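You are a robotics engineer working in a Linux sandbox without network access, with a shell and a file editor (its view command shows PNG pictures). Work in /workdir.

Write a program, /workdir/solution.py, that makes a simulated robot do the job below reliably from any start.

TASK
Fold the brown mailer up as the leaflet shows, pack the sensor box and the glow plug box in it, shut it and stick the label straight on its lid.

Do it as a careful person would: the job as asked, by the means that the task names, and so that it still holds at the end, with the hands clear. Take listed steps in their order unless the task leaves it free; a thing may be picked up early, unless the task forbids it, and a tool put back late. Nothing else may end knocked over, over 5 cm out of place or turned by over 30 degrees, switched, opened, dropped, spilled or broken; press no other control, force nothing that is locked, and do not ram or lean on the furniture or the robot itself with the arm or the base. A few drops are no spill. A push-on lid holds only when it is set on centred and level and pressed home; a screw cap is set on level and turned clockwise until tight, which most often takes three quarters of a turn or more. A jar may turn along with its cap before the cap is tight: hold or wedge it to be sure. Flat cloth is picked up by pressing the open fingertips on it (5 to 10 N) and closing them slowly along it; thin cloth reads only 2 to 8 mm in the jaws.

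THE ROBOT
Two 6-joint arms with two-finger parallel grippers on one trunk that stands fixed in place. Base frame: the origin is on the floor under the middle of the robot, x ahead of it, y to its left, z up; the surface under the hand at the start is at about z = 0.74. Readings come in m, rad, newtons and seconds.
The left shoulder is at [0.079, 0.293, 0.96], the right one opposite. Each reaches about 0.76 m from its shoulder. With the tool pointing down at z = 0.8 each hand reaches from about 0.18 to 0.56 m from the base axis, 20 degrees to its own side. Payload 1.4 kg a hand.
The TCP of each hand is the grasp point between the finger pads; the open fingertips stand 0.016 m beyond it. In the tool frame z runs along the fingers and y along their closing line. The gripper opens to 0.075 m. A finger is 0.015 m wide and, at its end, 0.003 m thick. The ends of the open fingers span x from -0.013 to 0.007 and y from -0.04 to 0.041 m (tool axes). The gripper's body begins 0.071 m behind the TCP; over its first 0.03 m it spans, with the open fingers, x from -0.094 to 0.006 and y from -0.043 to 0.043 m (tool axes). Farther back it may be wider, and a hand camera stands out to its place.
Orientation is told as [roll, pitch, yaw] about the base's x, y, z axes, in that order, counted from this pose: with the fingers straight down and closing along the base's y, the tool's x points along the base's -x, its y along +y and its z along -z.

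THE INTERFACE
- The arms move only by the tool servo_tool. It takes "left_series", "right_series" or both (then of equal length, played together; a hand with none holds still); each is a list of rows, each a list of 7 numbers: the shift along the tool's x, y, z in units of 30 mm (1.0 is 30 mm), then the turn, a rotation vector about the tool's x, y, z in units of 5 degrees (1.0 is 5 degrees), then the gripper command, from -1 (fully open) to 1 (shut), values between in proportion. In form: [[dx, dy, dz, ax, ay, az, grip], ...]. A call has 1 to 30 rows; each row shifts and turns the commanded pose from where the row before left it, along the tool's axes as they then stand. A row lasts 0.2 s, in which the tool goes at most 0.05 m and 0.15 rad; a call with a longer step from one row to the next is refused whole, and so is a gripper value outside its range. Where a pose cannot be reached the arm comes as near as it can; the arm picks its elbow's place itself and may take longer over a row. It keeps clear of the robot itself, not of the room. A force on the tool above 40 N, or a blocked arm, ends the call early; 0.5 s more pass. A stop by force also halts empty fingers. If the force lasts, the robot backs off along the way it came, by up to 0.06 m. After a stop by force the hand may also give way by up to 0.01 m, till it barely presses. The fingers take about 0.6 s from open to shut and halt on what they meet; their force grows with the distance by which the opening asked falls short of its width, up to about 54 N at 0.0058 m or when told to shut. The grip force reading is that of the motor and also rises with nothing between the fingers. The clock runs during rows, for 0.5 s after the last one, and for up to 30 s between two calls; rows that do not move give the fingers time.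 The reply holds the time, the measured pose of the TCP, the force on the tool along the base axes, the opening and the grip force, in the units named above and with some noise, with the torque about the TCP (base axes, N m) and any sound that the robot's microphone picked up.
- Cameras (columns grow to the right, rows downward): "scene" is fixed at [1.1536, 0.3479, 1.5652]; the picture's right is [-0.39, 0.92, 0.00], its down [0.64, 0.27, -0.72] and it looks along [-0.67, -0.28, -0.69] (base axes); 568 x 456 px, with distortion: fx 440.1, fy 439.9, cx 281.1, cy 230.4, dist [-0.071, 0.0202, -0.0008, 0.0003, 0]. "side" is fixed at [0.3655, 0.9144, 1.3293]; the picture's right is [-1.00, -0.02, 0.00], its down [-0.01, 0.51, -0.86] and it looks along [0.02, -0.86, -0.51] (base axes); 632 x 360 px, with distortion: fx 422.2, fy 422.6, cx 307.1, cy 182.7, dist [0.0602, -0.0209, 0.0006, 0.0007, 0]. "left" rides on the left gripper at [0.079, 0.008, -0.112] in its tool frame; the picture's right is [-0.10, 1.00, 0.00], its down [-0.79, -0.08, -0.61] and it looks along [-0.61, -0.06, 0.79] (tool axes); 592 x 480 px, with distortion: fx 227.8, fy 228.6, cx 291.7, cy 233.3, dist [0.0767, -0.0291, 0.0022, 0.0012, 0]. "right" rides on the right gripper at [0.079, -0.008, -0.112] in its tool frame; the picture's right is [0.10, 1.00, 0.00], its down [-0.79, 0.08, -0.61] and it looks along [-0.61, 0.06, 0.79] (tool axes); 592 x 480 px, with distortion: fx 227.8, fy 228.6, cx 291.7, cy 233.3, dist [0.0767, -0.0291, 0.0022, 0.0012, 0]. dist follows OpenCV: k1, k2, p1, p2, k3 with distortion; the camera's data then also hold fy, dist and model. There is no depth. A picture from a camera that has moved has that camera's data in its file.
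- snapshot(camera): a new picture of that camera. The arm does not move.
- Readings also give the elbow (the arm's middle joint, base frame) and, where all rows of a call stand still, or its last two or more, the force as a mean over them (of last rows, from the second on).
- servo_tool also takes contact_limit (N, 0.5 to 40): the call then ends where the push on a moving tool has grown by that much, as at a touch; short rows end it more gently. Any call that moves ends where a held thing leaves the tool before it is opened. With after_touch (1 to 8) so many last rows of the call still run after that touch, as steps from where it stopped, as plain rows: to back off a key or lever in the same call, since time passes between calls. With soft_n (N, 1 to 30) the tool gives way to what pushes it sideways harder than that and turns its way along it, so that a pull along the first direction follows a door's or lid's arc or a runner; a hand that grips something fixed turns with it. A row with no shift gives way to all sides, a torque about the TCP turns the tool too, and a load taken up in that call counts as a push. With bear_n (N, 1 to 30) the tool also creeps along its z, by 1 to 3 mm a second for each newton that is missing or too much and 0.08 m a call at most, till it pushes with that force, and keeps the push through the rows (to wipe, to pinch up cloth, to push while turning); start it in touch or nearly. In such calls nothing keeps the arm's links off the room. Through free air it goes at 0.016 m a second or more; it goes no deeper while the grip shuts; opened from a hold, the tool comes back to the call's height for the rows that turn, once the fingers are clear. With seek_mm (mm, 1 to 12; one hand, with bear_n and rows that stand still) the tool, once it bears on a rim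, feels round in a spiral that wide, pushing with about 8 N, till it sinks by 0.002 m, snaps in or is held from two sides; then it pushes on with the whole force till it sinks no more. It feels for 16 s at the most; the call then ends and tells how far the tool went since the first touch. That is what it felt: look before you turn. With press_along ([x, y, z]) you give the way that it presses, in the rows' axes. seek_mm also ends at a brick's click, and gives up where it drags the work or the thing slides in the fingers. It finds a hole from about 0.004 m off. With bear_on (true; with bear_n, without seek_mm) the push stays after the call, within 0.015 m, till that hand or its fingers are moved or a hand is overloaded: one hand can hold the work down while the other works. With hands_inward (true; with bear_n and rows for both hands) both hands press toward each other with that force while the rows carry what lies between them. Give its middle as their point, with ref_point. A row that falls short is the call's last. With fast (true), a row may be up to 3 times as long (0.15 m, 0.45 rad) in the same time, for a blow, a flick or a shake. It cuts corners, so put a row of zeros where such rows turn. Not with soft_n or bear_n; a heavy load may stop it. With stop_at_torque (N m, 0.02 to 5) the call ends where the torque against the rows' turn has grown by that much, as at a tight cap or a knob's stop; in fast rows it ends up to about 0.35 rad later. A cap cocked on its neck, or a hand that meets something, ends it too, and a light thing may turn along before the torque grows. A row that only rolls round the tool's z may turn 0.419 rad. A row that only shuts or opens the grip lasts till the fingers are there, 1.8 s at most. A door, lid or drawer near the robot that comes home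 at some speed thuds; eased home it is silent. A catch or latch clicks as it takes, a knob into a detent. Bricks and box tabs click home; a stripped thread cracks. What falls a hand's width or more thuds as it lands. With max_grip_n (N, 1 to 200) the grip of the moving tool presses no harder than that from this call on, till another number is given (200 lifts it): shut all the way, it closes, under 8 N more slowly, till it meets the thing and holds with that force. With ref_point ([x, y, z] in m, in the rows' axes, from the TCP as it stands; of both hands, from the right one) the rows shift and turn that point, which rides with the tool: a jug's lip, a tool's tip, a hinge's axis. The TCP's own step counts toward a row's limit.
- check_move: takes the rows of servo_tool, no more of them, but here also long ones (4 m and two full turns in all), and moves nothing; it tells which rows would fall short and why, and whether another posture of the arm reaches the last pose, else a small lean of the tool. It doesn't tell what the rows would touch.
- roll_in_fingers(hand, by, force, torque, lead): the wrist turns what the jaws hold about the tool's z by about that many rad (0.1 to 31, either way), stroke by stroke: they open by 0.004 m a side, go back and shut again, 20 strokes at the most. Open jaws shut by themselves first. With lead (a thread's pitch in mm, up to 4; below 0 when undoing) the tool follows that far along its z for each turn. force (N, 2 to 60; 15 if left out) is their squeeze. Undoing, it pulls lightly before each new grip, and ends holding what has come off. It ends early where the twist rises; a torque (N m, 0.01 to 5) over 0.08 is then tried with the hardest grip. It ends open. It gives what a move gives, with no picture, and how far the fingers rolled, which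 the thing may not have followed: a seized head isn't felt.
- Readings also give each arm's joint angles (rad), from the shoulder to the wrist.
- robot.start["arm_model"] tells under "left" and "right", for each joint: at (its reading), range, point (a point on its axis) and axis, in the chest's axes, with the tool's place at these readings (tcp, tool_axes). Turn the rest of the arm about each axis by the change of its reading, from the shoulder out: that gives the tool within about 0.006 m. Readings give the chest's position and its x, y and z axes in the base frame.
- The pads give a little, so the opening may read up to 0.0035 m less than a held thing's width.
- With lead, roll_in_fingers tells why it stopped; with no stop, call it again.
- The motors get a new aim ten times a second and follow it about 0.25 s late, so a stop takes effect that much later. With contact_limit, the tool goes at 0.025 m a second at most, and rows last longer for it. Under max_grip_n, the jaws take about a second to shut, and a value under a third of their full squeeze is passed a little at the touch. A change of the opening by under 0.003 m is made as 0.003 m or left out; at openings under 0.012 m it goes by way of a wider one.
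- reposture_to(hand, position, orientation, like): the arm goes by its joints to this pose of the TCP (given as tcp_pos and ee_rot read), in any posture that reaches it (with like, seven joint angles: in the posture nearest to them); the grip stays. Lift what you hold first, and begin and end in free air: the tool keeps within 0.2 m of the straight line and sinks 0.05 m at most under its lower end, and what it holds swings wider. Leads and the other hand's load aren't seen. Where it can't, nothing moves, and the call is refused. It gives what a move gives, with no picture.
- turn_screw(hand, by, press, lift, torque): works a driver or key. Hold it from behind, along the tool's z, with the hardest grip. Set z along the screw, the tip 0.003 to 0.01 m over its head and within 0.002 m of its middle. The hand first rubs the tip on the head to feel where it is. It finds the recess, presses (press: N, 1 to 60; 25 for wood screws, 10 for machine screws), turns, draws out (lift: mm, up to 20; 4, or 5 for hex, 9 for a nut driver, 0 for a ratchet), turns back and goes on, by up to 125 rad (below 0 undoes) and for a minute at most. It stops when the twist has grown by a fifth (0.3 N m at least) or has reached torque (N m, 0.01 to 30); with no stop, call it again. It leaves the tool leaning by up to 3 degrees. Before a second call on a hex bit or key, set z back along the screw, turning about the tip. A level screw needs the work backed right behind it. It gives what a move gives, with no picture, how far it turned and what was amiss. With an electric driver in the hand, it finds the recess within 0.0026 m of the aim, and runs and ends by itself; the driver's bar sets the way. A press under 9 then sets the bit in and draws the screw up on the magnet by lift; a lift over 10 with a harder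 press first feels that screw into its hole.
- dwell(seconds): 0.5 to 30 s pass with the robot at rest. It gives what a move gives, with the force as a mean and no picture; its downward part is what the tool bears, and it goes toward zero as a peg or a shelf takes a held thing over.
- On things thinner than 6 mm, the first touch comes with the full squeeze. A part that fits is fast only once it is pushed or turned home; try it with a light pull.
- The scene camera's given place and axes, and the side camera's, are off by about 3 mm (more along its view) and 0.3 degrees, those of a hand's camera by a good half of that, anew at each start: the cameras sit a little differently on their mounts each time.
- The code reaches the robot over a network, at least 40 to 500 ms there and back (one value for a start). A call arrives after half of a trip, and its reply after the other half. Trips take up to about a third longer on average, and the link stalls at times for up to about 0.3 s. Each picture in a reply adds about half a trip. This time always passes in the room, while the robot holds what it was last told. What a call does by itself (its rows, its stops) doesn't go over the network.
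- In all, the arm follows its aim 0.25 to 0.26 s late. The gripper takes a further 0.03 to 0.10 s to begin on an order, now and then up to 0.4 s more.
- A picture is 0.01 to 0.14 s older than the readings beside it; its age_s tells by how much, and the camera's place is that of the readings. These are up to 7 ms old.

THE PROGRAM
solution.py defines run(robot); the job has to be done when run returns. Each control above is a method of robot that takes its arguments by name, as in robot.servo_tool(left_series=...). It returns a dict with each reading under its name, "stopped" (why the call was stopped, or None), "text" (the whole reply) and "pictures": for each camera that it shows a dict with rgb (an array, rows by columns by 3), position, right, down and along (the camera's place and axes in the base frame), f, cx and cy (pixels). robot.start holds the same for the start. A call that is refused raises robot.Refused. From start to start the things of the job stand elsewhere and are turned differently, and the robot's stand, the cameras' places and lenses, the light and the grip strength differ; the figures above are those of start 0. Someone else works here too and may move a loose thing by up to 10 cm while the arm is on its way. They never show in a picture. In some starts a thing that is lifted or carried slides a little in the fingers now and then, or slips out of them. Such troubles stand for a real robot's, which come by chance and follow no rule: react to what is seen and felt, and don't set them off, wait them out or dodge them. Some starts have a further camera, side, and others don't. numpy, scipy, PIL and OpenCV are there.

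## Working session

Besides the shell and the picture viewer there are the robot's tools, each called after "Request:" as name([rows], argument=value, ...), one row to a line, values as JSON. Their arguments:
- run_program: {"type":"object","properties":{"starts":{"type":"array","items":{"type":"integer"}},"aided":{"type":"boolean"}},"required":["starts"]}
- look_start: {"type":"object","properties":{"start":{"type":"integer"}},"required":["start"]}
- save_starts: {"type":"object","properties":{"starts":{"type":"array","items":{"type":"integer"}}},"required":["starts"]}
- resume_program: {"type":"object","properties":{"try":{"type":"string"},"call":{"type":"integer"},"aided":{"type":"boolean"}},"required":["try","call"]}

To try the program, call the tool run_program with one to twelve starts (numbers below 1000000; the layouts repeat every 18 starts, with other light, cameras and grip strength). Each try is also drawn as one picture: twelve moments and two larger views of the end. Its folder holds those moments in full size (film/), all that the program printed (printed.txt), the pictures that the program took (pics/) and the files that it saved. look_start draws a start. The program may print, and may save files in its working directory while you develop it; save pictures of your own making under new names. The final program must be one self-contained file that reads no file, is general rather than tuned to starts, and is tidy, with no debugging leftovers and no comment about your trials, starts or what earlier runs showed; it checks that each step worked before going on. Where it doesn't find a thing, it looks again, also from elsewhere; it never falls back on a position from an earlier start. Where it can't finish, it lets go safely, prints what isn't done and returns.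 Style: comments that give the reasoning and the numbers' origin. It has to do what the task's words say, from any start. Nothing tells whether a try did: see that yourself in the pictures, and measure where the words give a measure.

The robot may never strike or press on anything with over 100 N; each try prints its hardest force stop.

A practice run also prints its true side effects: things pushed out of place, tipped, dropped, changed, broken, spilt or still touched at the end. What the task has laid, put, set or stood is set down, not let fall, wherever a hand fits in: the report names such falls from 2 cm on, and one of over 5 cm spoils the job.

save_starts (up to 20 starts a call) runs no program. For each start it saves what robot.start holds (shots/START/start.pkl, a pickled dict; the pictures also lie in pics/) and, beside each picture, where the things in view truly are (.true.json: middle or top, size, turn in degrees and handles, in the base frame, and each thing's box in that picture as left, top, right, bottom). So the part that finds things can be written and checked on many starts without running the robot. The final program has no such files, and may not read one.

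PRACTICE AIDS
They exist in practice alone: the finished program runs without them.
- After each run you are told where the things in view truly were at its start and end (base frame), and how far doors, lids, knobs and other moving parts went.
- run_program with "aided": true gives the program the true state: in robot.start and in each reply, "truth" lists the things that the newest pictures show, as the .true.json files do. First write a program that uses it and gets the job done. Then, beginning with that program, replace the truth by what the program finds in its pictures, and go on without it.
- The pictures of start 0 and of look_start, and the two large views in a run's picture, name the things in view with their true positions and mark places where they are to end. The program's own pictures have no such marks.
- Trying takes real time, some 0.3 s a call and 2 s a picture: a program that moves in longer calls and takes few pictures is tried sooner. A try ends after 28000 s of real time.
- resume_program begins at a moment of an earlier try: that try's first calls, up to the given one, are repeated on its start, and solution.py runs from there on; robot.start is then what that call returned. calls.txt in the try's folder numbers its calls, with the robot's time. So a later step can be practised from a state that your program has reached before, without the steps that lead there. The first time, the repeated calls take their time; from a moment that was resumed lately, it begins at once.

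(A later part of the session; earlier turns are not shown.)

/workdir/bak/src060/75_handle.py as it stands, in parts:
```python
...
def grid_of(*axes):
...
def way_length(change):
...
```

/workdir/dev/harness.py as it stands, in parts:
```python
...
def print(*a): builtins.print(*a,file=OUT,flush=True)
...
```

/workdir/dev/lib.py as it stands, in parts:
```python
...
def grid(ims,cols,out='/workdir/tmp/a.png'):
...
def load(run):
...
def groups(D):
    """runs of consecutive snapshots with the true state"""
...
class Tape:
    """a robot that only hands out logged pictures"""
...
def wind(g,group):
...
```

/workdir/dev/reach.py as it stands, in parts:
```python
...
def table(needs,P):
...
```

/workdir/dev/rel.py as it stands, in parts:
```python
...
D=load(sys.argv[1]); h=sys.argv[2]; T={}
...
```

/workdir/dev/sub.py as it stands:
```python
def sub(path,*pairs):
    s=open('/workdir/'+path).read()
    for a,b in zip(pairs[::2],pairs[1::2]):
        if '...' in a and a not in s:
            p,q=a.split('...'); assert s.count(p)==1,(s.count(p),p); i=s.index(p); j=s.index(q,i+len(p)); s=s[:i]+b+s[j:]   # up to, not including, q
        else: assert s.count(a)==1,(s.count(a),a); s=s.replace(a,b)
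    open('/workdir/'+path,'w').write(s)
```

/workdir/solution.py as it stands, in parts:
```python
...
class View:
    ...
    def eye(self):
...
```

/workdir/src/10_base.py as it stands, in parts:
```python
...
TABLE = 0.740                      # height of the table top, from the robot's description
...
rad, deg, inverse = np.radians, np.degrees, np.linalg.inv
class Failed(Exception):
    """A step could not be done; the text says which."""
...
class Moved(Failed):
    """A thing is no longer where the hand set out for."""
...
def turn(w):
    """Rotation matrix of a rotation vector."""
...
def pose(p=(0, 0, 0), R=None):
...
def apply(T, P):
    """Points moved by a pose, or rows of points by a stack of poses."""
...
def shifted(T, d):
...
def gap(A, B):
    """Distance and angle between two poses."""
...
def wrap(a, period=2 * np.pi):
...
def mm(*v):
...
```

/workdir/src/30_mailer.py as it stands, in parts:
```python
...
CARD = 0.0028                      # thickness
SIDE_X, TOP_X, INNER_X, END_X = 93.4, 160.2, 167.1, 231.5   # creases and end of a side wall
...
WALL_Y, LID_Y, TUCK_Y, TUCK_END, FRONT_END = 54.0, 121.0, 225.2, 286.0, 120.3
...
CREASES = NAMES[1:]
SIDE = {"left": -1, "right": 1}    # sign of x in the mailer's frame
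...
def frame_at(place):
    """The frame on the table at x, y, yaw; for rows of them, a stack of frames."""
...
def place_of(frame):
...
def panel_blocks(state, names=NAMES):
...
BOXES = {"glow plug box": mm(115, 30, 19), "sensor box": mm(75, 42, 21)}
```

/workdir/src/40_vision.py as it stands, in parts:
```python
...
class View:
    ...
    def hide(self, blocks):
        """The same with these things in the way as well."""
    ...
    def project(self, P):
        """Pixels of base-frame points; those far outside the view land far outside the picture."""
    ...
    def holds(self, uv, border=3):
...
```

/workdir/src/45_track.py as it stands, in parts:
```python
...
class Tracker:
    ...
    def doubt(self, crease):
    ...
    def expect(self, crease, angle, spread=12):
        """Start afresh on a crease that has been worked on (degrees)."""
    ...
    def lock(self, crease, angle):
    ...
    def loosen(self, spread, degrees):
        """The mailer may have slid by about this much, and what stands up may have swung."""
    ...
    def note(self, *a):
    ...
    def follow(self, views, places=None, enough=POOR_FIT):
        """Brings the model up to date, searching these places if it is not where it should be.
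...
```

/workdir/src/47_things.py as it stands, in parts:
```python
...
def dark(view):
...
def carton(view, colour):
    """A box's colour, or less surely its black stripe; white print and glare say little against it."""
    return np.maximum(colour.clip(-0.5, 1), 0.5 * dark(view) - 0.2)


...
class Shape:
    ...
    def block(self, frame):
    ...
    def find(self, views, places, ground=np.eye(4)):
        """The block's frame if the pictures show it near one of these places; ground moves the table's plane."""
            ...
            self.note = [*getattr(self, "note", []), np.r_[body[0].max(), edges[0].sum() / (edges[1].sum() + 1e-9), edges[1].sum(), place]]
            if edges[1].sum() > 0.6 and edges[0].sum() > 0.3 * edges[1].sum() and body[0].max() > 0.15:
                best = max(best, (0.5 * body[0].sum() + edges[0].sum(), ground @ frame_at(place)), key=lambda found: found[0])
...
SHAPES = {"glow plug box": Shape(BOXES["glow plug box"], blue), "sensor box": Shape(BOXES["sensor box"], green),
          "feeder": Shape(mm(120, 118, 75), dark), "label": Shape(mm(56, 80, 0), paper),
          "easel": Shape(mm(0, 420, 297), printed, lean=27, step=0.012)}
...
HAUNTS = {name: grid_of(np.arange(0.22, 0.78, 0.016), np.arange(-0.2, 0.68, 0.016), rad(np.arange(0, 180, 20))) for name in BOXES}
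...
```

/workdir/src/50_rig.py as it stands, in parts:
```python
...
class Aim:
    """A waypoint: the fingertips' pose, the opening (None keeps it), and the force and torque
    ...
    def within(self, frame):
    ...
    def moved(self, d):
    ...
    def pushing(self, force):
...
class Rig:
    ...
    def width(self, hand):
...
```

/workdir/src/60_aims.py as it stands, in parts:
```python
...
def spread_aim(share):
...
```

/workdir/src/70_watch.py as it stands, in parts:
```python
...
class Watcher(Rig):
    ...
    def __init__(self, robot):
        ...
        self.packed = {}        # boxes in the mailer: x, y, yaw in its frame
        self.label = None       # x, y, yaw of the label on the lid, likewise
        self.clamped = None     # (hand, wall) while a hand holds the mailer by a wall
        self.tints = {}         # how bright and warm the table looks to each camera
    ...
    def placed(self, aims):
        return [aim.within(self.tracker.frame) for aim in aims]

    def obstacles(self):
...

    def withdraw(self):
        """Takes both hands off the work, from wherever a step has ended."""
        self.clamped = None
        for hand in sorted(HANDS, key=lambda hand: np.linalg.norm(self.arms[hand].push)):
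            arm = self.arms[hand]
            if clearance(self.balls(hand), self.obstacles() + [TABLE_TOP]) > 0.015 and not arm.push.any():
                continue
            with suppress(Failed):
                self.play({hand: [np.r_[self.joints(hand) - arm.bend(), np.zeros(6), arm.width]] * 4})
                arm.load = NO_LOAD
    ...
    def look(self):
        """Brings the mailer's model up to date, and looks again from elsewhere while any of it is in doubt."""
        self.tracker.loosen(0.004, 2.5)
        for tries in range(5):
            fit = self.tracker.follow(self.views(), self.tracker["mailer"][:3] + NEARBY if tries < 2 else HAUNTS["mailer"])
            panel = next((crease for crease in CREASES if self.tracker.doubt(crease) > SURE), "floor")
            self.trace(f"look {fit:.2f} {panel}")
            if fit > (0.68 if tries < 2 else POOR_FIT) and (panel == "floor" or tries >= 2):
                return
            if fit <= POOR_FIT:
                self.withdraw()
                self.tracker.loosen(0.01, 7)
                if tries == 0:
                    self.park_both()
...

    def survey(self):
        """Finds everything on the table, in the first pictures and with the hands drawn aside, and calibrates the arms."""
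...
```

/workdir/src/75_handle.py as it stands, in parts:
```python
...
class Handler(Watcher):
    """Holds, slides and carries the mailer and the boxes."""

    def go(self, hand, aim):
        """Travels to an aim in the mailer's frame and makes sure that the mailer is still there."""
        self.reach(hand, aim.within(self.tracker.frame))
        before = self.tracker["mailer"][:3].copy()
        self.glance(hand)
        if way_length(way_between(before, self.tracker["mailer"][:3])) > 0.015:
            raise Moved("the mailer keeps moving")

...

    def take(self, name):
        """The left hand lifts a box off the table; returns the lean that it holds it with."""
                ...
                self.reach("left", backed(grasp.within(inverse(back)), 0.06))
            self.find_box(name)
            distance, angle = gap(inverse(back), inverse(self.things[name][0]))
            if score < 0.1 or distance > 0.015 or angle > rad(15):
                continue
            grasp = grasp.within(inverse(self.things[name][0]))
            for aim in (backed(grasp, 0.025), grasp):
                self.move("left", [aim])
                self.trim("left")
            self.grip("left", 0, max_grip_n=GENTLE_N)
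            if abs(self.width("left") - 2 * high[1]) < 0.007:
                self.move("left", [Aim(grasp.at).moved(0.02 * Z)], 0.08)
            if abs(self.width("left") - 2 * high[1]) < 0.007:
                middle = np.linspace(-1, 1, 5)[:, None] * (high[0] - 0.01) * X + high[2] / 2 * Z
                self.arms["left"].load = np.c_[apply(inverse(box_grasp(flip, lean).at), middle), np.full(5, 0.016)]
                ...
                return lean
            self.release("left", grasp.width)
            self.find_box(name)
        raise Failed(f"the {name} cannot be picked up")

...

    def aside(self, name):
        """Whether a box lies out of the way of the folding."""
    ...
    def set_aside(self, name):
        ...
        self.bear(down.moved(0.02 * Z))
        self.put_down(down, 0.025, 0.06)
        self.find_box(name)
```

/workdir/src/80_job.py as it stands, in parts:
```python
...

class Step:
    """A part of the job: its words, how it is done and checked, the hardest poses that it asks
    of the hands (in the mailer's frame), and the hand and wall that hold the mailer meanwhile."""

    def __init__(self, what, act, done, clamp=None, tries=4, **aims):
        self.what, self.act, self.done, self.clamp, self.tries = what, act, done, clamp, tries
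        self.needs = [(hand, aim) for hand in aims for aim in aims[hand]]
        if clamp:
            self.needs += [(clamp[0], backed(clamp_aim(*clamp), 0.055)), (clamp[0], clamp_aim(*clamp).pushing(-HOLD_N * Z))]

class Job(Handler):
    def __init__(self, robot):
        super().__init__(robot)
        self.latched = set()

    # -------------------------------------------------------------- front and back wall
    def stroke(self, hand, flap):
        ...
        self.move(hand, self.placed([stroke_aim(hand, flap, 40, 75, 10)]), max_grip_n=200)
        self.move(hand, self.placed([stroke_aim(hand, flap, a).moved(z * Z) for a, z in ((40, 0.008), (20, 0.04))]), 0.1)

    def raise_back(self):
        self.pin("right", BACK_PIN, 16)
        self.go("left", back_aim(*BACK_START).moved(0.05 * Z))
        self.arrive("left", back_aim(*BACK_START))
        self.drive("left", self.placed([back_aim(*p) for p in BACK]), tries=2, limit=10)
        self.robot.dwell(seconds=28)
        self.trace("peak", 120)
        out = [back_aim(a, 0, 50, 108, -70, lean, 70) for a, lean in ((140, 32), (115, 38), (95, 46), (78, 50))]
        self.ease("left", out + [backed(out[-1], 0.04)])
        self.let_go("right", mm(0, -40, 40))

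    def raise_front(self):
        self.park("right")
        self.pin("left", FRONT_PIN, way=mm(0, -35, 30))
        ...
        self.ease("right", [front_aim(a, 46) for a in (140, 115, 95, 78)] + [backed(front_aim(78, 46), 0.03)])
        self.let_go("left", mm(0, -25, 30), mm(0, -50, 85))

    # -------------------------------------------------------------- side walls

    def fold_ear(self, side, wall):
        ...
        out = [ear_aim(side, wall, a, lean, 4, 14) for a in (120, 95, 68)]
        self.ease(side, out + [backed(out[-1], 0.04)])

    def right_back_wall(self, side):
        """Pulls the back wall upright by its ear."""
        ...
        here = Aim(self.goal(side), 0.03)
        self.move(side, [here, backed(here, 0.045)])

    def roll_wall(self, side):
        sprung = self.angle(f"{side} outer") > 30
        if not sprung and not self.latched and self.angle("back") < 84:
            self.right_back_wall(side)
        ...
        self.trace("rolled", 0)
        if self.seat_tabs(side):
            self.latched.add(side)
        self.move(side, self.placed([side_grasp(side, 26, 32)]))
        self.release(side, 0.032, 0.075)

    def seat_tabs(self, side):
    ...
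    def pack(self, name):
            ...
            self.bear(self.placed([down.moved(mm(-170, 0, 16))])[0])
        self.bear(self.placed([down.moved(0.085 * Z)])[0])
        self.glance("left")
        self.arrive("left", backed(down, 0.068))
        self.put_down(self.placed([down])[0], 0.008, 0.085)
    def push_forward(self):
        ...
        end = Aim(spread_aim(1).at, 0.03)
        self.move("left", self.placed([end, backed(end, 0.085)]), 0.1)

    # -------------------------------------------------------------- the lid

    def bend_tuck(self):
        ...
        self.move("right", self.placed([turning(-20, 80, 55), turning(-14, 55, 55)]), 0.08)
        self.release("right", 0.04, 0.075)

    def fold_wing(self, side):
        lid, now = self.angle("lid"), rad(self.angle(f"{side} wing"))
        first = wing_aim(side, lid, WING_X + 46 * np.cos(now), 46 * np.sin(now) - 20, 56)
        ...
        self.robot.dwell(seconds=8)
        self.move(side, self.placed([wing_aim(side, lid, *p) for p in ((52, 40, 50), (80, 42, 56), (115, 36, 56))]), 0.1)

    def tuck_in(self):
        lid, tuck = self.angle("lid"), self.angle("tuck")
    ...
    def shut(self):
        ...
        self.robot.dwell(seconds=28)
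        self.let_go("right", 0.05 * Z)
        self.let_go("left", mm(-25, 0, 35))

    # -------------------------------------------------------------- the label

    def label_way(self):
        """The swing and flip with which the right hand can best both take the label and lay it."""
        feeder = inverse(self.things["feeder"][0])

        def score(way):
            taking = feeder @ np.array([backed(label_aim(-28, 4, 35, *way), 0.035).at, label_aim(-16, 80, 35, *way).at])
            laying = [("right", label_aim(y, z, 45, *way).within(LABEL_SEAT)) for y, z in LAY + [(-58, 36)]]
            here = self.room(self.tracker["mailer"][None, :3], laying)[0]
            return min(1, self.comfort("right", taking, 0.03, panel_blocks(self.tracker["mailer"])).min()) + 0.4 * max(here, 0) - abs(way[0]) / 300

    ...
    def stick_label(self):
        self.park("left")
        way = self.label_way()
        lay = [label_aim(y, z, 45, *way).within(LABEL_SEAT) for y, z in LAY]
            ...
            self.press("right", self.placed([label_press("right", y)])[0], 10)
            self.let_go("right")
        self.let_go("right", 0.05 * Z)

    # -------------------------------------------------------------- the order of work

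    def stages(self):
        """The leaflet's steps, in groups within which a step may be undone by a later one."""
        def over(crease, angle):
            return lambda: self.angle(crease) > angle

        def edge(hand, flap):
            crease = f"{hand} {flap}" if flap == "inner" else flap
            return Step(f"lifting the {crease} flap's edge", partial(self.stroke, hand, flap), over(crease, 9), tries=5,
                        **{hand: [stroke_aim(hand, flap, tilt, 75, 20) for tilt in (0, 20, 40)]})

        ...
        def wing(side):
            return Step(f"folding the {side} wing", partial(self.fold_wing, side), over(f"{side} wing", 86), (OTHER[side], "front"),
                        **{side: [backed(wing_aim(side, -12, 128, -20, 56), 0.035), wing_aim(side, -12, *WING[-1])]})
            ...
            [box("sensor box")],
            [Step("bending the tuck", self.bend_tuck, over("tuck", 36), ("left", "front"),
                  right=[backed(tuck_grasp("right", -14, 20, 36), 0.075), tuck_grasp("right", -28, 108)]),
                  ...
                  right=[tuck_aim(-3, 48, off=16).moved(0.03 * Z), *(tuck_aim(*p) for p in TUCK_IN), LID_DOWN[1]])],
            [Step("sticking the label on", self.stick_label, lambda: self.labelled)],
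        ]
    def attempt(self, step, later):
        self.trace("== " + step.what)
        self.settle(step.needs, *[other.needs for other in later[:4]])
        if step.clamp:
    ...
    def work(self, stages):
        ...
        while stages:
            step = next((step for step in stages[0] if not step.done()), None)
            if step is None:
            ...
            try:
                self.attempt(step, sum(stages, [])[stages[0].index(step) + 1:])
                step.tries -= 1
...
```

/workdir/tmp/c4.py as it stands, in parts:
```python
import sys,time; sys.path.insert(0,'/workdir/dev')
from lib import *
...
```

```bash
cd /workdir && cat > tmp/e.py <<'EOF'
import sys; sys.path.insert(0,'/workdir/dev')
from sub import sub
sub('src/47_things.py',
'''    """A box's colour, or less surely its black stripe; white print and glare say little against it."""
    return np.maximum(colour.clip(-0.5, 1), 0.5 * dark(view) - 0.2)''',
'''    """A box's colour; its black stripe says nothing against it, and white print or glare little."""
    return np.maximum(colour.clip(-0.4, 1), 0.5 * dark(view) - 0.5)''',
'body[0].max() > 0.15','body[0].max() > 0.1')
sub('src/70_watch.py',
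'''INSIDE = frame_at(...# Poses of''','''INSIDE = grid_of(np.arange(-0.045, 0.05, 0.015), np.arange(-0.036, 0.04, 0.012), rad(np.arange(-90, 90, 15)))
''',
'''        self.label = None       # x, y, yaw of the label on the lid, likewise
''','',
'''        """Brings the mailer's model up to date, and looks again from elsewhere while any of it is in doubt."""
''','''        """Brings the mailer's model up to date, looking again from elsewhere while any of it is in doubt.

        Returns the last pictures."""
''',
'''            fit = self.tracker.follow(self.views(), self.tracker["mailer"][:3] + NEARBY if''','''            views = self.views()
            fit = self.tracker.follow(views, self.tracker["mailer"][:3] + NEARBY if''',
'''tries >= 2):
                return
''','''tries >= 2):
                return views
''',
'''    def spot(self, name, views, places, height=0.0):...    def notice_label''',
'''    def spot(self, name, views, places):
        """The frame of a thing on the table, if the pictures show it."""
        others = panel_blocks(self.tracker["mailer"]) + [thing for key, thing in self.things.items() if key != name]
        for view in views:
            view.hide(others)
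        return SHAPES[name].find(views, places)

    def spot_on_mailer(self, name, views, height, screens):
        """The x, y, yaw in the mailer's frame of a thing at that height over its floor, if the pictures show it."""
        for view in views:
            view.hide(panel_blocks(self.tracker["mailer"], screens) + [self.things["easel"]])
        frame = SHAPES[name].find(views, INSIDE, shifted(self.tracker.frame, (height - TABLE) * Z))
        place = None if frame is None else place_of(inverse(self.tracker.frame) @ frame)
        return place if place is not None and np.all(np.abs(place[:2]) < mm(65, 45)) else None

    def seek(self, name, hand, notice, views=None):
        """Takes pictures until notice finds a thing in them: from here, from above where it should be, and all round."""
        if notice(views or self.views(hand)):
            return
        low, high = HAUNTS[name].min(0), HAUNTS[name].max(0)
        targets = [inverse(self.things[name][0])[:3, 3]] if name in self.things else []
        targets += [self.tracker.frame[:3, 3]] if name in BOXES and self.angle("left outer") > 60 else []
        targets += [np.r_[(low + (high - low) * [x, y, 0])[:2], TABLE] for x in (0.3, 0.65) for y in (0.5, 0.8, 0.2)]
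        for target in targets:
            if self.peer(hand, target, range(90, 271, 30), (50, 70), 0.3) and notice(self.views(hand)):
                return
        raise Failed(f"the {name} is nowhere to be seen")

    def notice_box(self, name, views):
        frame = self.spot(name, views, HAUNTS[name])
        outside = frame is not None and np.any(np.abs(apply(inverse(self.tracker.frame), frame[:3, 3])) > mm(SIDE_X, WALL_Y, 1))
        place = None if outside else self.spot_on_mailer(name, views, CARD, CREASES)
        if outside:
            self.things[name] = SHAPES[name].block(frame)
        elif place is not None:
            self.packed[name] = place
            self.things.pop(name, None)
        return outside or place is not None

''',
'''    def survey(self):''',
'''    def review(self):
        """Looks at what a step has left: the mailer, a box that was let go, and boxes that have been moved."""
        views = self.look()
        for name in BOXES:
            if name in self.things:
                last = inverse(self.things[name][0])
                frame = self.spot(name, views, HAUNTS[name][np.linalg.norm(HAUNTS[name][:, :2] - last[:2, 3], axis=1) < 0.13])
                if frame is not None and gap(frame, last)[0] > 0.02:
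                    self.things[name] = SHAPES[name].block(frame)
            elif name not in self.packed:
                self.find_box(name, views)

    def survey(self):''')
sub('src/75_handle.py',
'''    """Holds, slides and carries the mailer and the boxes."""
''','''    """Holds, slides and carries the mailer and the boxes."""

    def __init__(self, robot):
        super().__init__(robot)
        self.taken_at = None    # where the left hand last lifted a box
''',
'''            self.find_box(name)
            distance, angle = gap(inverse(back), inverse(self.things[name][0]))
            if score < 0.1 or distance > 0.015 or angle > rad(15):
                continue
            grasp = grasp.within(inverse(self.things[name][0]))
''','''            self.find_box(name)
            if name in self.packed:
                raise Moved(f"the {name} lies in the mailer")
            change = place_of(back @ inverse(self.things[name][0]))
            change[2] = wrap(change[2], np.pi)      # a box looks the same from both ends
            if score < 0.1 or way_length(change) > 0.025:
                continue
            grasp = grasp.within(inverse(back) @ shifted(frame_at(change), -TABLE * Z))
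''',
'''            if abs(self.width("left") - 2 * high[1]) < 0.007:
                self.move("left", [Aim(grasp.at).moved(0.02 * Z)], 0.08)
            if abs(self.width("left") - 2 * high[1]) < 0.007:
''','''            self.taken_at = Aim(grasp.at)
            if self.holds(name):
                self.move("left", [self.taken_at.moved(0.02 * Z)], 0.08)
            if self.holds(name):
''',
'''            self.release("left", grasp.width)
            self.find_box(name)
''','''            self.release("left", grasp.width)
''',
'''    def take(self, name):''','''    def holds(self, name):
        """Whether the left jaws stand as wide as the box is, or as it is high if it has been tipped over."""
        return np.abs(self.width("left") - BOXES[name][1:]).min() < 0.007

    def take(self, name):''',
'''    def aside(self, name):''','''    def withdraw(self):
        """A box in the hand first goes back to where it came from."""
        if len(self.arms["left"].load):
            with suppress(Failed):
                self.bear(self.taken_at.moved(0.02 * Z))
                self.put_down(self.taken_at, 0.025, 0.06)
        super().withdraw()

    def aside(self, name):''',
'''        self.put_down(down, 0.025, 0.06)
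        self.find_box(name)''','''        self.put_down(down, 0.025, 0.06)''')
sub('src/80_job.py',
'''class Step:''','''LATCHED = {"outer": 90, "top": 82, "inner": 97, "front ear": 90, "back ear": 90}    # a finished side wall's creases
TUCKED = ("tuck", "left wing", "right wing")                                        # hidden once the lid is shut


class Step:''',
'''    of the hands (in the mailer's frame), and the hand and wall that hold the mailer meanwhile."""

    def __init__(self, what, act, done, clamp=None, tries=4, **aims):
        self.what, self.act, self.done, self.clamp, self.tries = what, act, done, clamp, tries
''','''    of the hands (in the mailer's frame), and the hand and wall that hold the mailer meanwhile.
    A step that only eases later ones may be passed over when it will not succeed."""

    def __init__(self, what, act, done, clamp=None, eases=False, **aims):
        self.what, self.act, self.done, self.clamp, self.eases = what, act, done, clamp, eases
        self.tries = 5
''',
'''for a, z in ((40, 0.008), (20, 0.04))]), 0.1)
''','''for a, z in ((40, 0.008), (20, 0.04))]), 0.1)
        self.tracker.expect(f"{hand} {flap}" if flap == "inner" else flap, 12)

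    def expect_wall(self, wall, angle):
        """The ears are dragged back a little as they leave the table."""
        self.tracker.expect(wall, angle)
        for side in SIDE:
            self.tracker.expect(f"{side} {wall} ear", -9, 4)
''',
'''        self.let_go("right", mm(0, -40, 40))
''','''        self.let_go("right", mm(0, -40, 40))
        self.expect_wall("back", 82)
        self.tracker.expect("lid", -2, 4)
''',
'''mm(0, -50, 85))
''','''mm(0, -50, 85))
        self.expect_wall("front", 87)
''',
'''        self.ease(side, out + [backed(out[-1], 0.04)])
''','''        self.ease(side, out + [backed(out[-1], 0.04)])
        self.tracker.expect(f"{side} {wall} ear", 86)
''',
'''        self.move(side, [here, backed(here, 0.045)])
''','''        self.move(side, [here, backed(here, 0.045)])
        self.tracker.expect("back", 86, 4)
''',
'''        sprung = self.angle(f"{side} outer") > 30
''','''        sprung, stood = self.angle(f"{side} outer") > 30, self.angle(f"{side} outer") > 85
''',
'''        if self.seat_tabs(side):
            self.latched.add(side)
        self.move(side, self.placed([side_grasp(side, 26, 32)]))
        self.release(side, 0.032, 0.075)
''','''        clicked = self.seat_tabs(side)
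        self.move(side, self.placed([side_grasp(side, 26, 32)]))
        self.release(side, 0.032, 0.075)
        self.check_wall(side, clicked, stood)

    def check_wall(self, side, clicked, stood):
        """A wall whose tabs are out springs open. It is latched if it stands after both were
        heard to click, or if it stood already and still does after being pressed once more."""
        parts = ("outer", "top", "inner")
        for part in parts:
            self.tracker.expect(f"{side} {part}", LATCHED[part], 12 if part == "outer" and not clicked else 4)
        self.look()
        outer, top, inner = (self.angle(f"{side} {part}") for part in parts)
        if outer > 80 and clicked or outer > 85 and top + inner > 165 and stood:
            self.latched.add(side)
            for part, angle in LATCHED.items():
                self.tracker.lock(f"{side} {part}", angle)
        elif outer < 30:    # the finger has passed over the flap
            self.tracker.expect(f"{side} top", 0, 2)
            self.tracker.expect(f"{side} inner", 6)
''',
'''        self.bear(self.placed([down.moved(0.085 * Z)])[0])
        self.glance("left")
''','''        self.bear(self.placed([down.moved(0.085 * Z)])[0])
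        self.confirm("left")
''',
'''backed(end, 0.085)]), 0.1)
''','''backed(end, 0.085)]), 0.1)
        del self.packed["glow plug box"]
''',
'''        self.release("right", 0.04, 0.075)
''','''        self.release("right", 0.04, 0.075)
        self.tracker.expect("lid", -4, 4)
        self.tracker.expect("tuck", 50)
''',
'''(115, 36, 56))]), 0.1)
''','''(115, 36, 56))]), 0.1)
        self.tracker.expect(f"{side} wing", 96)
''',
'''        self.let_go("right", 0.05 * Z)
        self.let_go("left", mm(-25, 0, 35))
''','''        self.let_go("right", 0.05 * Z)
        self.let_go("left", mm(-25, 0, 35))
        self.tracker.expect("lid", 180 - self.angle("back"))
        for crease in TUCKED:
            self.tracker.expect(crease, 90, 4)
        self.look()
        if self.is_shut():
            for crease in TUCKED:
                self.tracker.lock(crease, 90)

    def is_shut(self):
        """The lid is level within 4 degrees, and the tuck does not stand out in front."""
        return self.angle("back") + self.angle("lid") > 176 and self.angle("tuck") > 78
''',
'''            self.let_go("right")
        self.let_go("right", 0.05 * Z)
''','''            self.let_go("right")
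        self.let_go("right", 0.05 * Z)
        self.check_label()

    def check_label(self):
        for _ in range(2):
            self.label = self.spot_on_mailer("label", self.look(), LABEL_SEAT[2, 3], ())
            if self.label is not None:
                return
            self.peer("right", apply(self.tracker.frame, LABEL_SEAT[:3, 3]), range(90, 271, 30), (60, 78), 0.22)

    def is_labelled(self):
        return self.label is not None and abs(wrap(self.label[2], np.pi)) < rad(8)
''',
'''        self.park("left")
        way = self.label_way()''','''        if self.label is not None:
            raise Failed("it has stuck askew and cannot be taken off again")
        self.park("left")
        way = self.label_way()''',
'''        self.latched = set()
''','''        self.latched = set()    # the finished side walls
        self.label = None       # x, y, yaw of the label on the lid, in the mailer's frame
''',
'''        def over(crease, angle):...        def box(name)''',
'''        def over(crease, angle, carrier=None):
            """A fold is past mending, and so counts as done, once the panel that follows it is well on its way."""
            return lambda: self.angle(crease) > angle or carrier is not None and self.angle(carrier) > 50

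        def edge(hand, flap):
            crease, carrier = {"front": ("front", None), "tuck": ("tuck", "back"), "inner": (f"{hand} inner", f"{hand} outer")}[flap]
            return Step(f"lifting the {crease} flap's edge", partial(self.stroke, hand, flap), over(crease, 9, carrier), eases=True,
                        **{hand: [stroke_aim(hand, flap, tilt, 75, 20) for tilt in (0, 20, 40)]})

        def side_wall(side, clamp):
            steps = [edge(side, "inner")]
            for wall in ("front", "back"):
                first = ear_aim(side, wall, -13, 85, 18, 26)
                aims = [backed(first, 0.04), first, ear_aim(side, wall, 146, 88), backed(ear_aim(side, wall, 68, 88), 0.04)]
                steps.append(Step(f"folding the {side} {wall} ear", partial(self.fold_ear, side, wall),
                                  over(f"{side} {wall} ear", 62, f"{side} outer"), clamp, **{side: aims}))
            aims = [roll_aim(side, *p) for p in (ROLL_UP + ROLL_DOWN)[::2]] + [backed(side_grasp(side, 18), 0.085)]
            return steps + [Step(f"rolling the {side} wall", partial(self.roll_wall, side), lambda: side in self.latched, clamp, **{side: aims})]

''',
'''over(f"{side} wing", 86)''','''over(f"{side} wing", 82, "lid")''',
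'''        return [
            [Step(f"moving the...            [box("sensor box")],''',
'''        clearing = [Step(f"moving the {name} out of the way", partial(self.set_aside, name), partial(self.aside, name), eases=True)
                    for name in BOXES]
        folding = [
            [edge("left", "front")],
            [edge("left", "tuck"),
             Step("raising the back wall", self.raise_back, over("back", 70), right=[BACK_PIN.pushing(-HOLD_N * Z)],
                  left=[back_aim(*p) for p in [BACK_START] + BACK[1::2]])],
            [edge("left", "front"),
             Step("raising the front wall", self.raise_front, over("front", 72), left=[FRONT_PIN.pushing(-HOLD_N * Z)],
                  right=[front_aim(*p) for p in ((0, 80), (45, 52), (90, 50), (120, 48), (156, 46))])],
            [edge("right", "inner")],
            side_wall("left", ("right", "front")),
            side_wall("right", ("left", "side")),
        ]
        return [clearing + stage for stage in folding] + [
            [box("glow plug box"),
             Step("making room for the second box", self.push_forward, lambda: self.packed["glow plug box"][1] < -0.019, eases=True,
                  left=[spread_aim(0), backed(spread_aim(1), 0.085)])],
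''',
'over("tuck", 36)','over("tuck", 36, "lid")',
'lambda: self.labelled','self.is_labelled',
'''        self.settle(step.needs, *[other.needs for other in later[:4]])''','''        self.settle(step.needs, *later[:4])''',
'''            step = next((step for step in stages[0] if not step.done()), None)''','''            step = next((step for step in stages[0] if not (step.eases and step.tries <= 0 or step.done())), None)''',
'''                self.attempt(step, sum(stages, [])[stages[0].index(step) + 1:])''',
'''                self.attempt(step, [other.needs for other in sum(stages, [])[stages[0].index(step) + 1:] if other.needs])''',
'''                self.withdraw()
            self.look()''','''                self.withdraw()
                self.tracker.loosen(0.005, 7)
            self.review()''')
sub('src/75_handle.py',
'''        self.reach(hand, aim.within(self.tracker.frame))
        before =''','''        self.reach(hand, aim.within(self.tracker.frame))
        self.confirm(hand)

    def confirm(self, hand):
        before =''')
EOF
python3 tmp/e.py && cat > tmp/c6.py <<'EOF'
import sys,time; sys.path.insert(0,'/workdir/dev')
from lib import *
np.set_printoptions(precision=1)
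run=sys.argv[1]; D=load(run); g=Job(Tape(D)); tr=g.tracker; g.things['easel']=block(np.eye(4),[2,2,2],[3,3,3]); was=None
for G in groups(D):
    if G['tag'] not in('look','glance') or G['n']<int(sys.argv[2]): continue
    cams=[c for c in wind(g,G) if c!='side']; e=G['snaps'][-1]; nxt=next((x for x in D['log'] if x['n']>G['n']),e); tr.x=nxt['x'].copy(); T=G['T']; F=inverse(frame_at(G['true'][:3])); out=''
    V=[g.view(c) for c in cams]
    if tr.angle('lid')<50 and 'left' in cams and len(cams)>1 and tr.angle('tuck')<40:
        for n in BOXES:
            g.packed={}; g.things.pop(n,None); SHAPES[n].note=[]; t0=time.time(); ok=g.notice_box(n,V); t=T[n]; W=frame_at([*t['centre'][:2],rad(t['yaw'])])
            d=(g.packed[n]-place_of(F@W) if n in g.packed else place_of(inverse(g.things[n][0]))-place_of(W)) if ok else np.zeros(3)
            out+=f' {n[0]} '+('in' if n in g.packed else 'out' if ok else 'MISS')+'/'+('in' if np.linalg.norm(place_of(F@W)[:2])<0.06 else 'out')+' %.0f,%.0f,%.0f'%(d[0]*1e3,d[1]*1e3,deg(wrap(d[2],np.pi)))+' %.1fs'%(time.time()-t0)
    if tr.angle('lid')>50:
        t=T['label']; W=pose(t['centre'],turn(Z*rad(t['yaw']))); SHAPES['label'].note=[]
        p=g.spot_on_mailer('label',V,0.069,()); out+=f' onlid {None if p is None else p*[1e3,1e3,57.3]} true {place_of(F@W)*[1e3,1e3,57.3]} {[n[:3] for n in SHAPES["label"].note[:1]]}'
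        g.things.setdefault('feeder',block(W@pose(mm(6,5,0),turn(Z*.1)),mm(-62,-42,-75),mm(62,105,12))); SHAPES['label'].note=[]; ok=g.notice_label(V)
        out+=f' feeder {ok} {place_of(inverse(W)@inverse(g.things["feeder"][0]))*[1e3,1e3,57.3]} {[n[:3] for n in SHAPES["label"].note[:1]]}'
    if out: print(G['n'],''.join(c[0] for c in cams),out)
EOF
export OMP_NUM_THREADS=1 OPENBLAS_NUM_THREADS=1; (python3 tmp/c6.py 060_start2 500 > tmp/o1.txt 2>&1 & python3 tmp/c6.py 060_start7 600 > tmp/o2.txt 2>&1; wait); cat tmp/o1.txt tmp/o2.txt
```

```text
549 slr  g out/out -106,-595,-5 0.9s s MISS/out 0,0,0 1.5s
575 slr  g out/out -2,2,0 0.8s s out/out -3,-2,1 0.9s
578 ls  g out/out -1,-2,-0 0.5s s out/out -2,-2,-0 0.6s
604 slr  g out/in -186,-169,-45 0.8s s out/out -3,-2,1 0.9s
617 slr  g out/in -170,-138,-47 0.8s s out/out -3,-1,-3 0.9s
620 ls  g out/in -172,-141,-52 0.5s s out/out -1,-3,-0 0.6s
642 slr  g out/in -170,-136,-47 0.8s s in/in 0,0,2 1.4s
662 slr  g out/in -116,-232,-10 0.8s s in/in -0,1,3 1.4s
830 slr  onlid None true [484.6  88.4   2. ] [array([-0.3,  0.3,  2.4])] feeder True [0.1 2.4 0.8] [array([1. , 0.8, 1. ])]
834 l  onlid None true [484.6  88.4   2. ] [array([0. , 0.8, 0.1])] feeder False [0.1 2.4 0.8] [array([0.2, 0.8, 0.3])]
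836 r  onlid None true [484.6  88.4   2. ] [array([0.5, 0. , 0.8])] feeder False [0.1 2.4 0.8] [array([0., 0., 0.])]
845 slr  onlid None true [ 349.6 -282.9  -47. ] [array([-0. ,  0.1,  2. ])] feeder True [1.4 2.1 0.8] [array([1. , 0.8, 2. ])]
847 r  onlid None true [ 349.6 -282.9  -47. ] [array([0., 0., 0.])] feeder True [ 0.8  1.3 -0.6] [array([0.8, 1.1, 0.7])]
858 r  onlid None true [20.6 16.3 -1. ] [array([ 0.4, -0. ,  0.9])] feeder False [ 335.7 -293.   -46.6] [array([0., 0., 0.])]
862 l  onlid [23.4  3.4  0.9] true [21.1  6.3 -1. ] [array([0.8, 0.6, 0.9])] feeder False [ 335.  -283.   -46.6] [array([0. , 0.5, 0.2])]
872 r  onlid [21.6  1.4 -0. ] true [21.4  1.3 -1. ] [array([1. , 0.8, 1. ])] feeder False [ 334.6 -278.   -46.6] [array([0., 0., 0.])]
891 slr  onlid [21.6  2.  -0.9] true [21.4  1.3 -1. ] [array([1. , 0.8, 2.7])] feeder False [ 334.6 -278.   -46.6] [array([ 0.7, -0.2,  1. ])]
896 slr  onlid [21.  2. -0.] true [21.4  1.3 -1. ] [array([1. , 0.8, 2.7])] feeder False [ 334.6 -278.   -46.6] [array([ 0.7, -0.2,  1.9])]
655 slr  g out/out 2,-3,0 0.8s s out/out -2,1,1 0.9s
680 slr  g out/out 2,-3,-0 0.7s s out/out -1,-2,-1 0.9s
683 ls  g out/out 0,-2,-0 0.5s s out/out -2,-3,-0 0.6s
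707 slr  g in/in 2,-0,0 1.3s s out/out -1,1,0 0.9s
719 slr  g in/in 2,-1,-1 1.2s s out/out -0,1,1 1.0s
722 ls  g MISS/in 0,0,0 0.8s s out/out -0,-2,-0 0.6s
746 slr  g in/in 3,-1,-0 1.2s s in/in 1,-1,3 1.5s
766 slr  g in/in 1,2,2 1.2s s in/in 0,1,2 1.4s
892 slr  g MISS/in 0,0,0 1.2s s MISS/in 0,0,0 1.5s
915 slr  g in/in 1,2,0 1.2s s in/in 0,1,0 1.4s
1015 slr  onlid None true [220.3 141.5 -11. ] [array([ 0.3, -0. ,  2.8])] feeder True [-0.1  0.8 -0.3] [array([1. , 0.8, 1.3])]
1019 r  onlid None true [220.3 141.5 -11. ] [array([0. , 1. , 0.4])] feeder True [ 1.  -0.   0.4] [array([1. , 1.1, 1. ])]
1030 r  onlid None true [22.1 10.7 -0. ] [array([-1. ,  0.5,  1. ])] feeder False [199.2 130.7 -10.6] [array([0., 0., 0.])]
1035 l  onlid [27.4  4.8  1.4] true [23.8  8.  -1. ] [array([0.8, 0.6, 0.9])] feeder True [ 170.7  160.  -101. ] [array([0.9, 0.4, 0.8])]
1046 r  onlid [24.6  2.8  0. ] true [24.   2.9 -1. ] [array([1. , 0.8, 0.9])] feeder True [177.5 151.9 -99.4] [array([0.1, 0.5, 1. ])]
1066 slr  onlid [23.4  3.2 -0.7] true [24.   2.9 -1. ] [array([1. , 0.8, 2.7])] feeder False [177.5 151.9 -99.4] [array([0.8, 0.3, 1.9])]
1071 slr  onlid [23.4  3.4 -0.9] true [24.   2.9 -1. ] [array([1. , 0.8, 2.8])] feeder True [ 176.3  156.4 -103.4] [array([0.3, 0.3, 2.2])]
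```

```bash
cd /workdir && cat > tmp/c7.py <<'EOF'
import sys,time; sys.path.insert(0,'/workdir/dev')
from lib import *
run=sys.argv[1]; D=load(run); g=Job(Tape(D)); tr=g.tracker; g.things['easel']=block(np.eye(4),[2,2,2],[3,3,3]); n=sys.argv[3]
first=int(sys.argv[4]) if len(sys.argv)>4 else 0
if not first: [g.view(c,p) for c,p in D['start']['pictures'].items()]
for G in groups(D):
    if G['n']==first: [g.view(c) for c in wind(g,G)]
    if G['n']!=int(sys.argv[2]): continue
    cams=[c for c in wind(g,G) if c!='side']; e=G['snaps'][-1]; nxt=next((x for x in D['log'] if x['n']>G['n']),e); tr.x=nxt['x'].copy()
    V=[g.view(c) for c in cams]; S=SHAPES[n]; S.note=[]; F=g.spot(n,V,HAUNTS[n]); print(S.note,g.tints); ims=[]
    for v in V:
        im=v.rgb[:,:,::-1].copy()
        if F is not None:
            for uv in v.project(apply(F@S.seat,S.points)): cv2.circle(im,tuple(uv.astype(int)),1,(0,0,255),-1)
        ims.append(im)
    ims+=[cv2.applyColorMap(((S.rating(v)+1)*127).astype('u1'),cv2.COLORMAP_VIRIDIS) for v in V]
    grid([cv2.resize(i,None,fx=.7,fy=.7,interpolation=cv2.INTER_AREA) for i in ims],3)
EOF
python3 tmp/c7.py 060_start2 617 "glow plug box"; python3 tmp/c7.py 060_start2 617 "glow plug box" 549
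```

```text
[array([ 0.56,  0.52,  2.  ,  0.22, -0.09,  1.53]), array([0.43, 0.82, 0.84, 0.39, 0.05, 2.34]), array([ 0.57,  0.49,  2.  ,  0.22, -0.1 ,  1.53])] {'scene': (np.float32(5.3075547), np.float32(0.053260326)), 'right': (np.float32(5.3582883), np.float32(0.16671753)), 'left': (np.float32(5.2421308), np.float32(0.16267443)), 'side': (np.float32(5.195703), np.float32(0.12860346))}
[array([ 0.57,  0.52,  2.  ,  0.22, -0.09,  1.53]), array([0.4 , 0.78, 0.86, 0.39, 0.05, 2.35]), array([ 0.57,  0.49,  2.  ,  0.22, -0.1 ,  1.53])] {'scene': (np.float32(5.380815), np.float32(0.05588579)), 'side': (np.float32(5.1867394), np.float32(0.12723684)), 'left': (np.float32(4.9884753), np.float32(0.16976357)), 'right': (np.float32(5.3057923), np.float32(0.16766691))}
```

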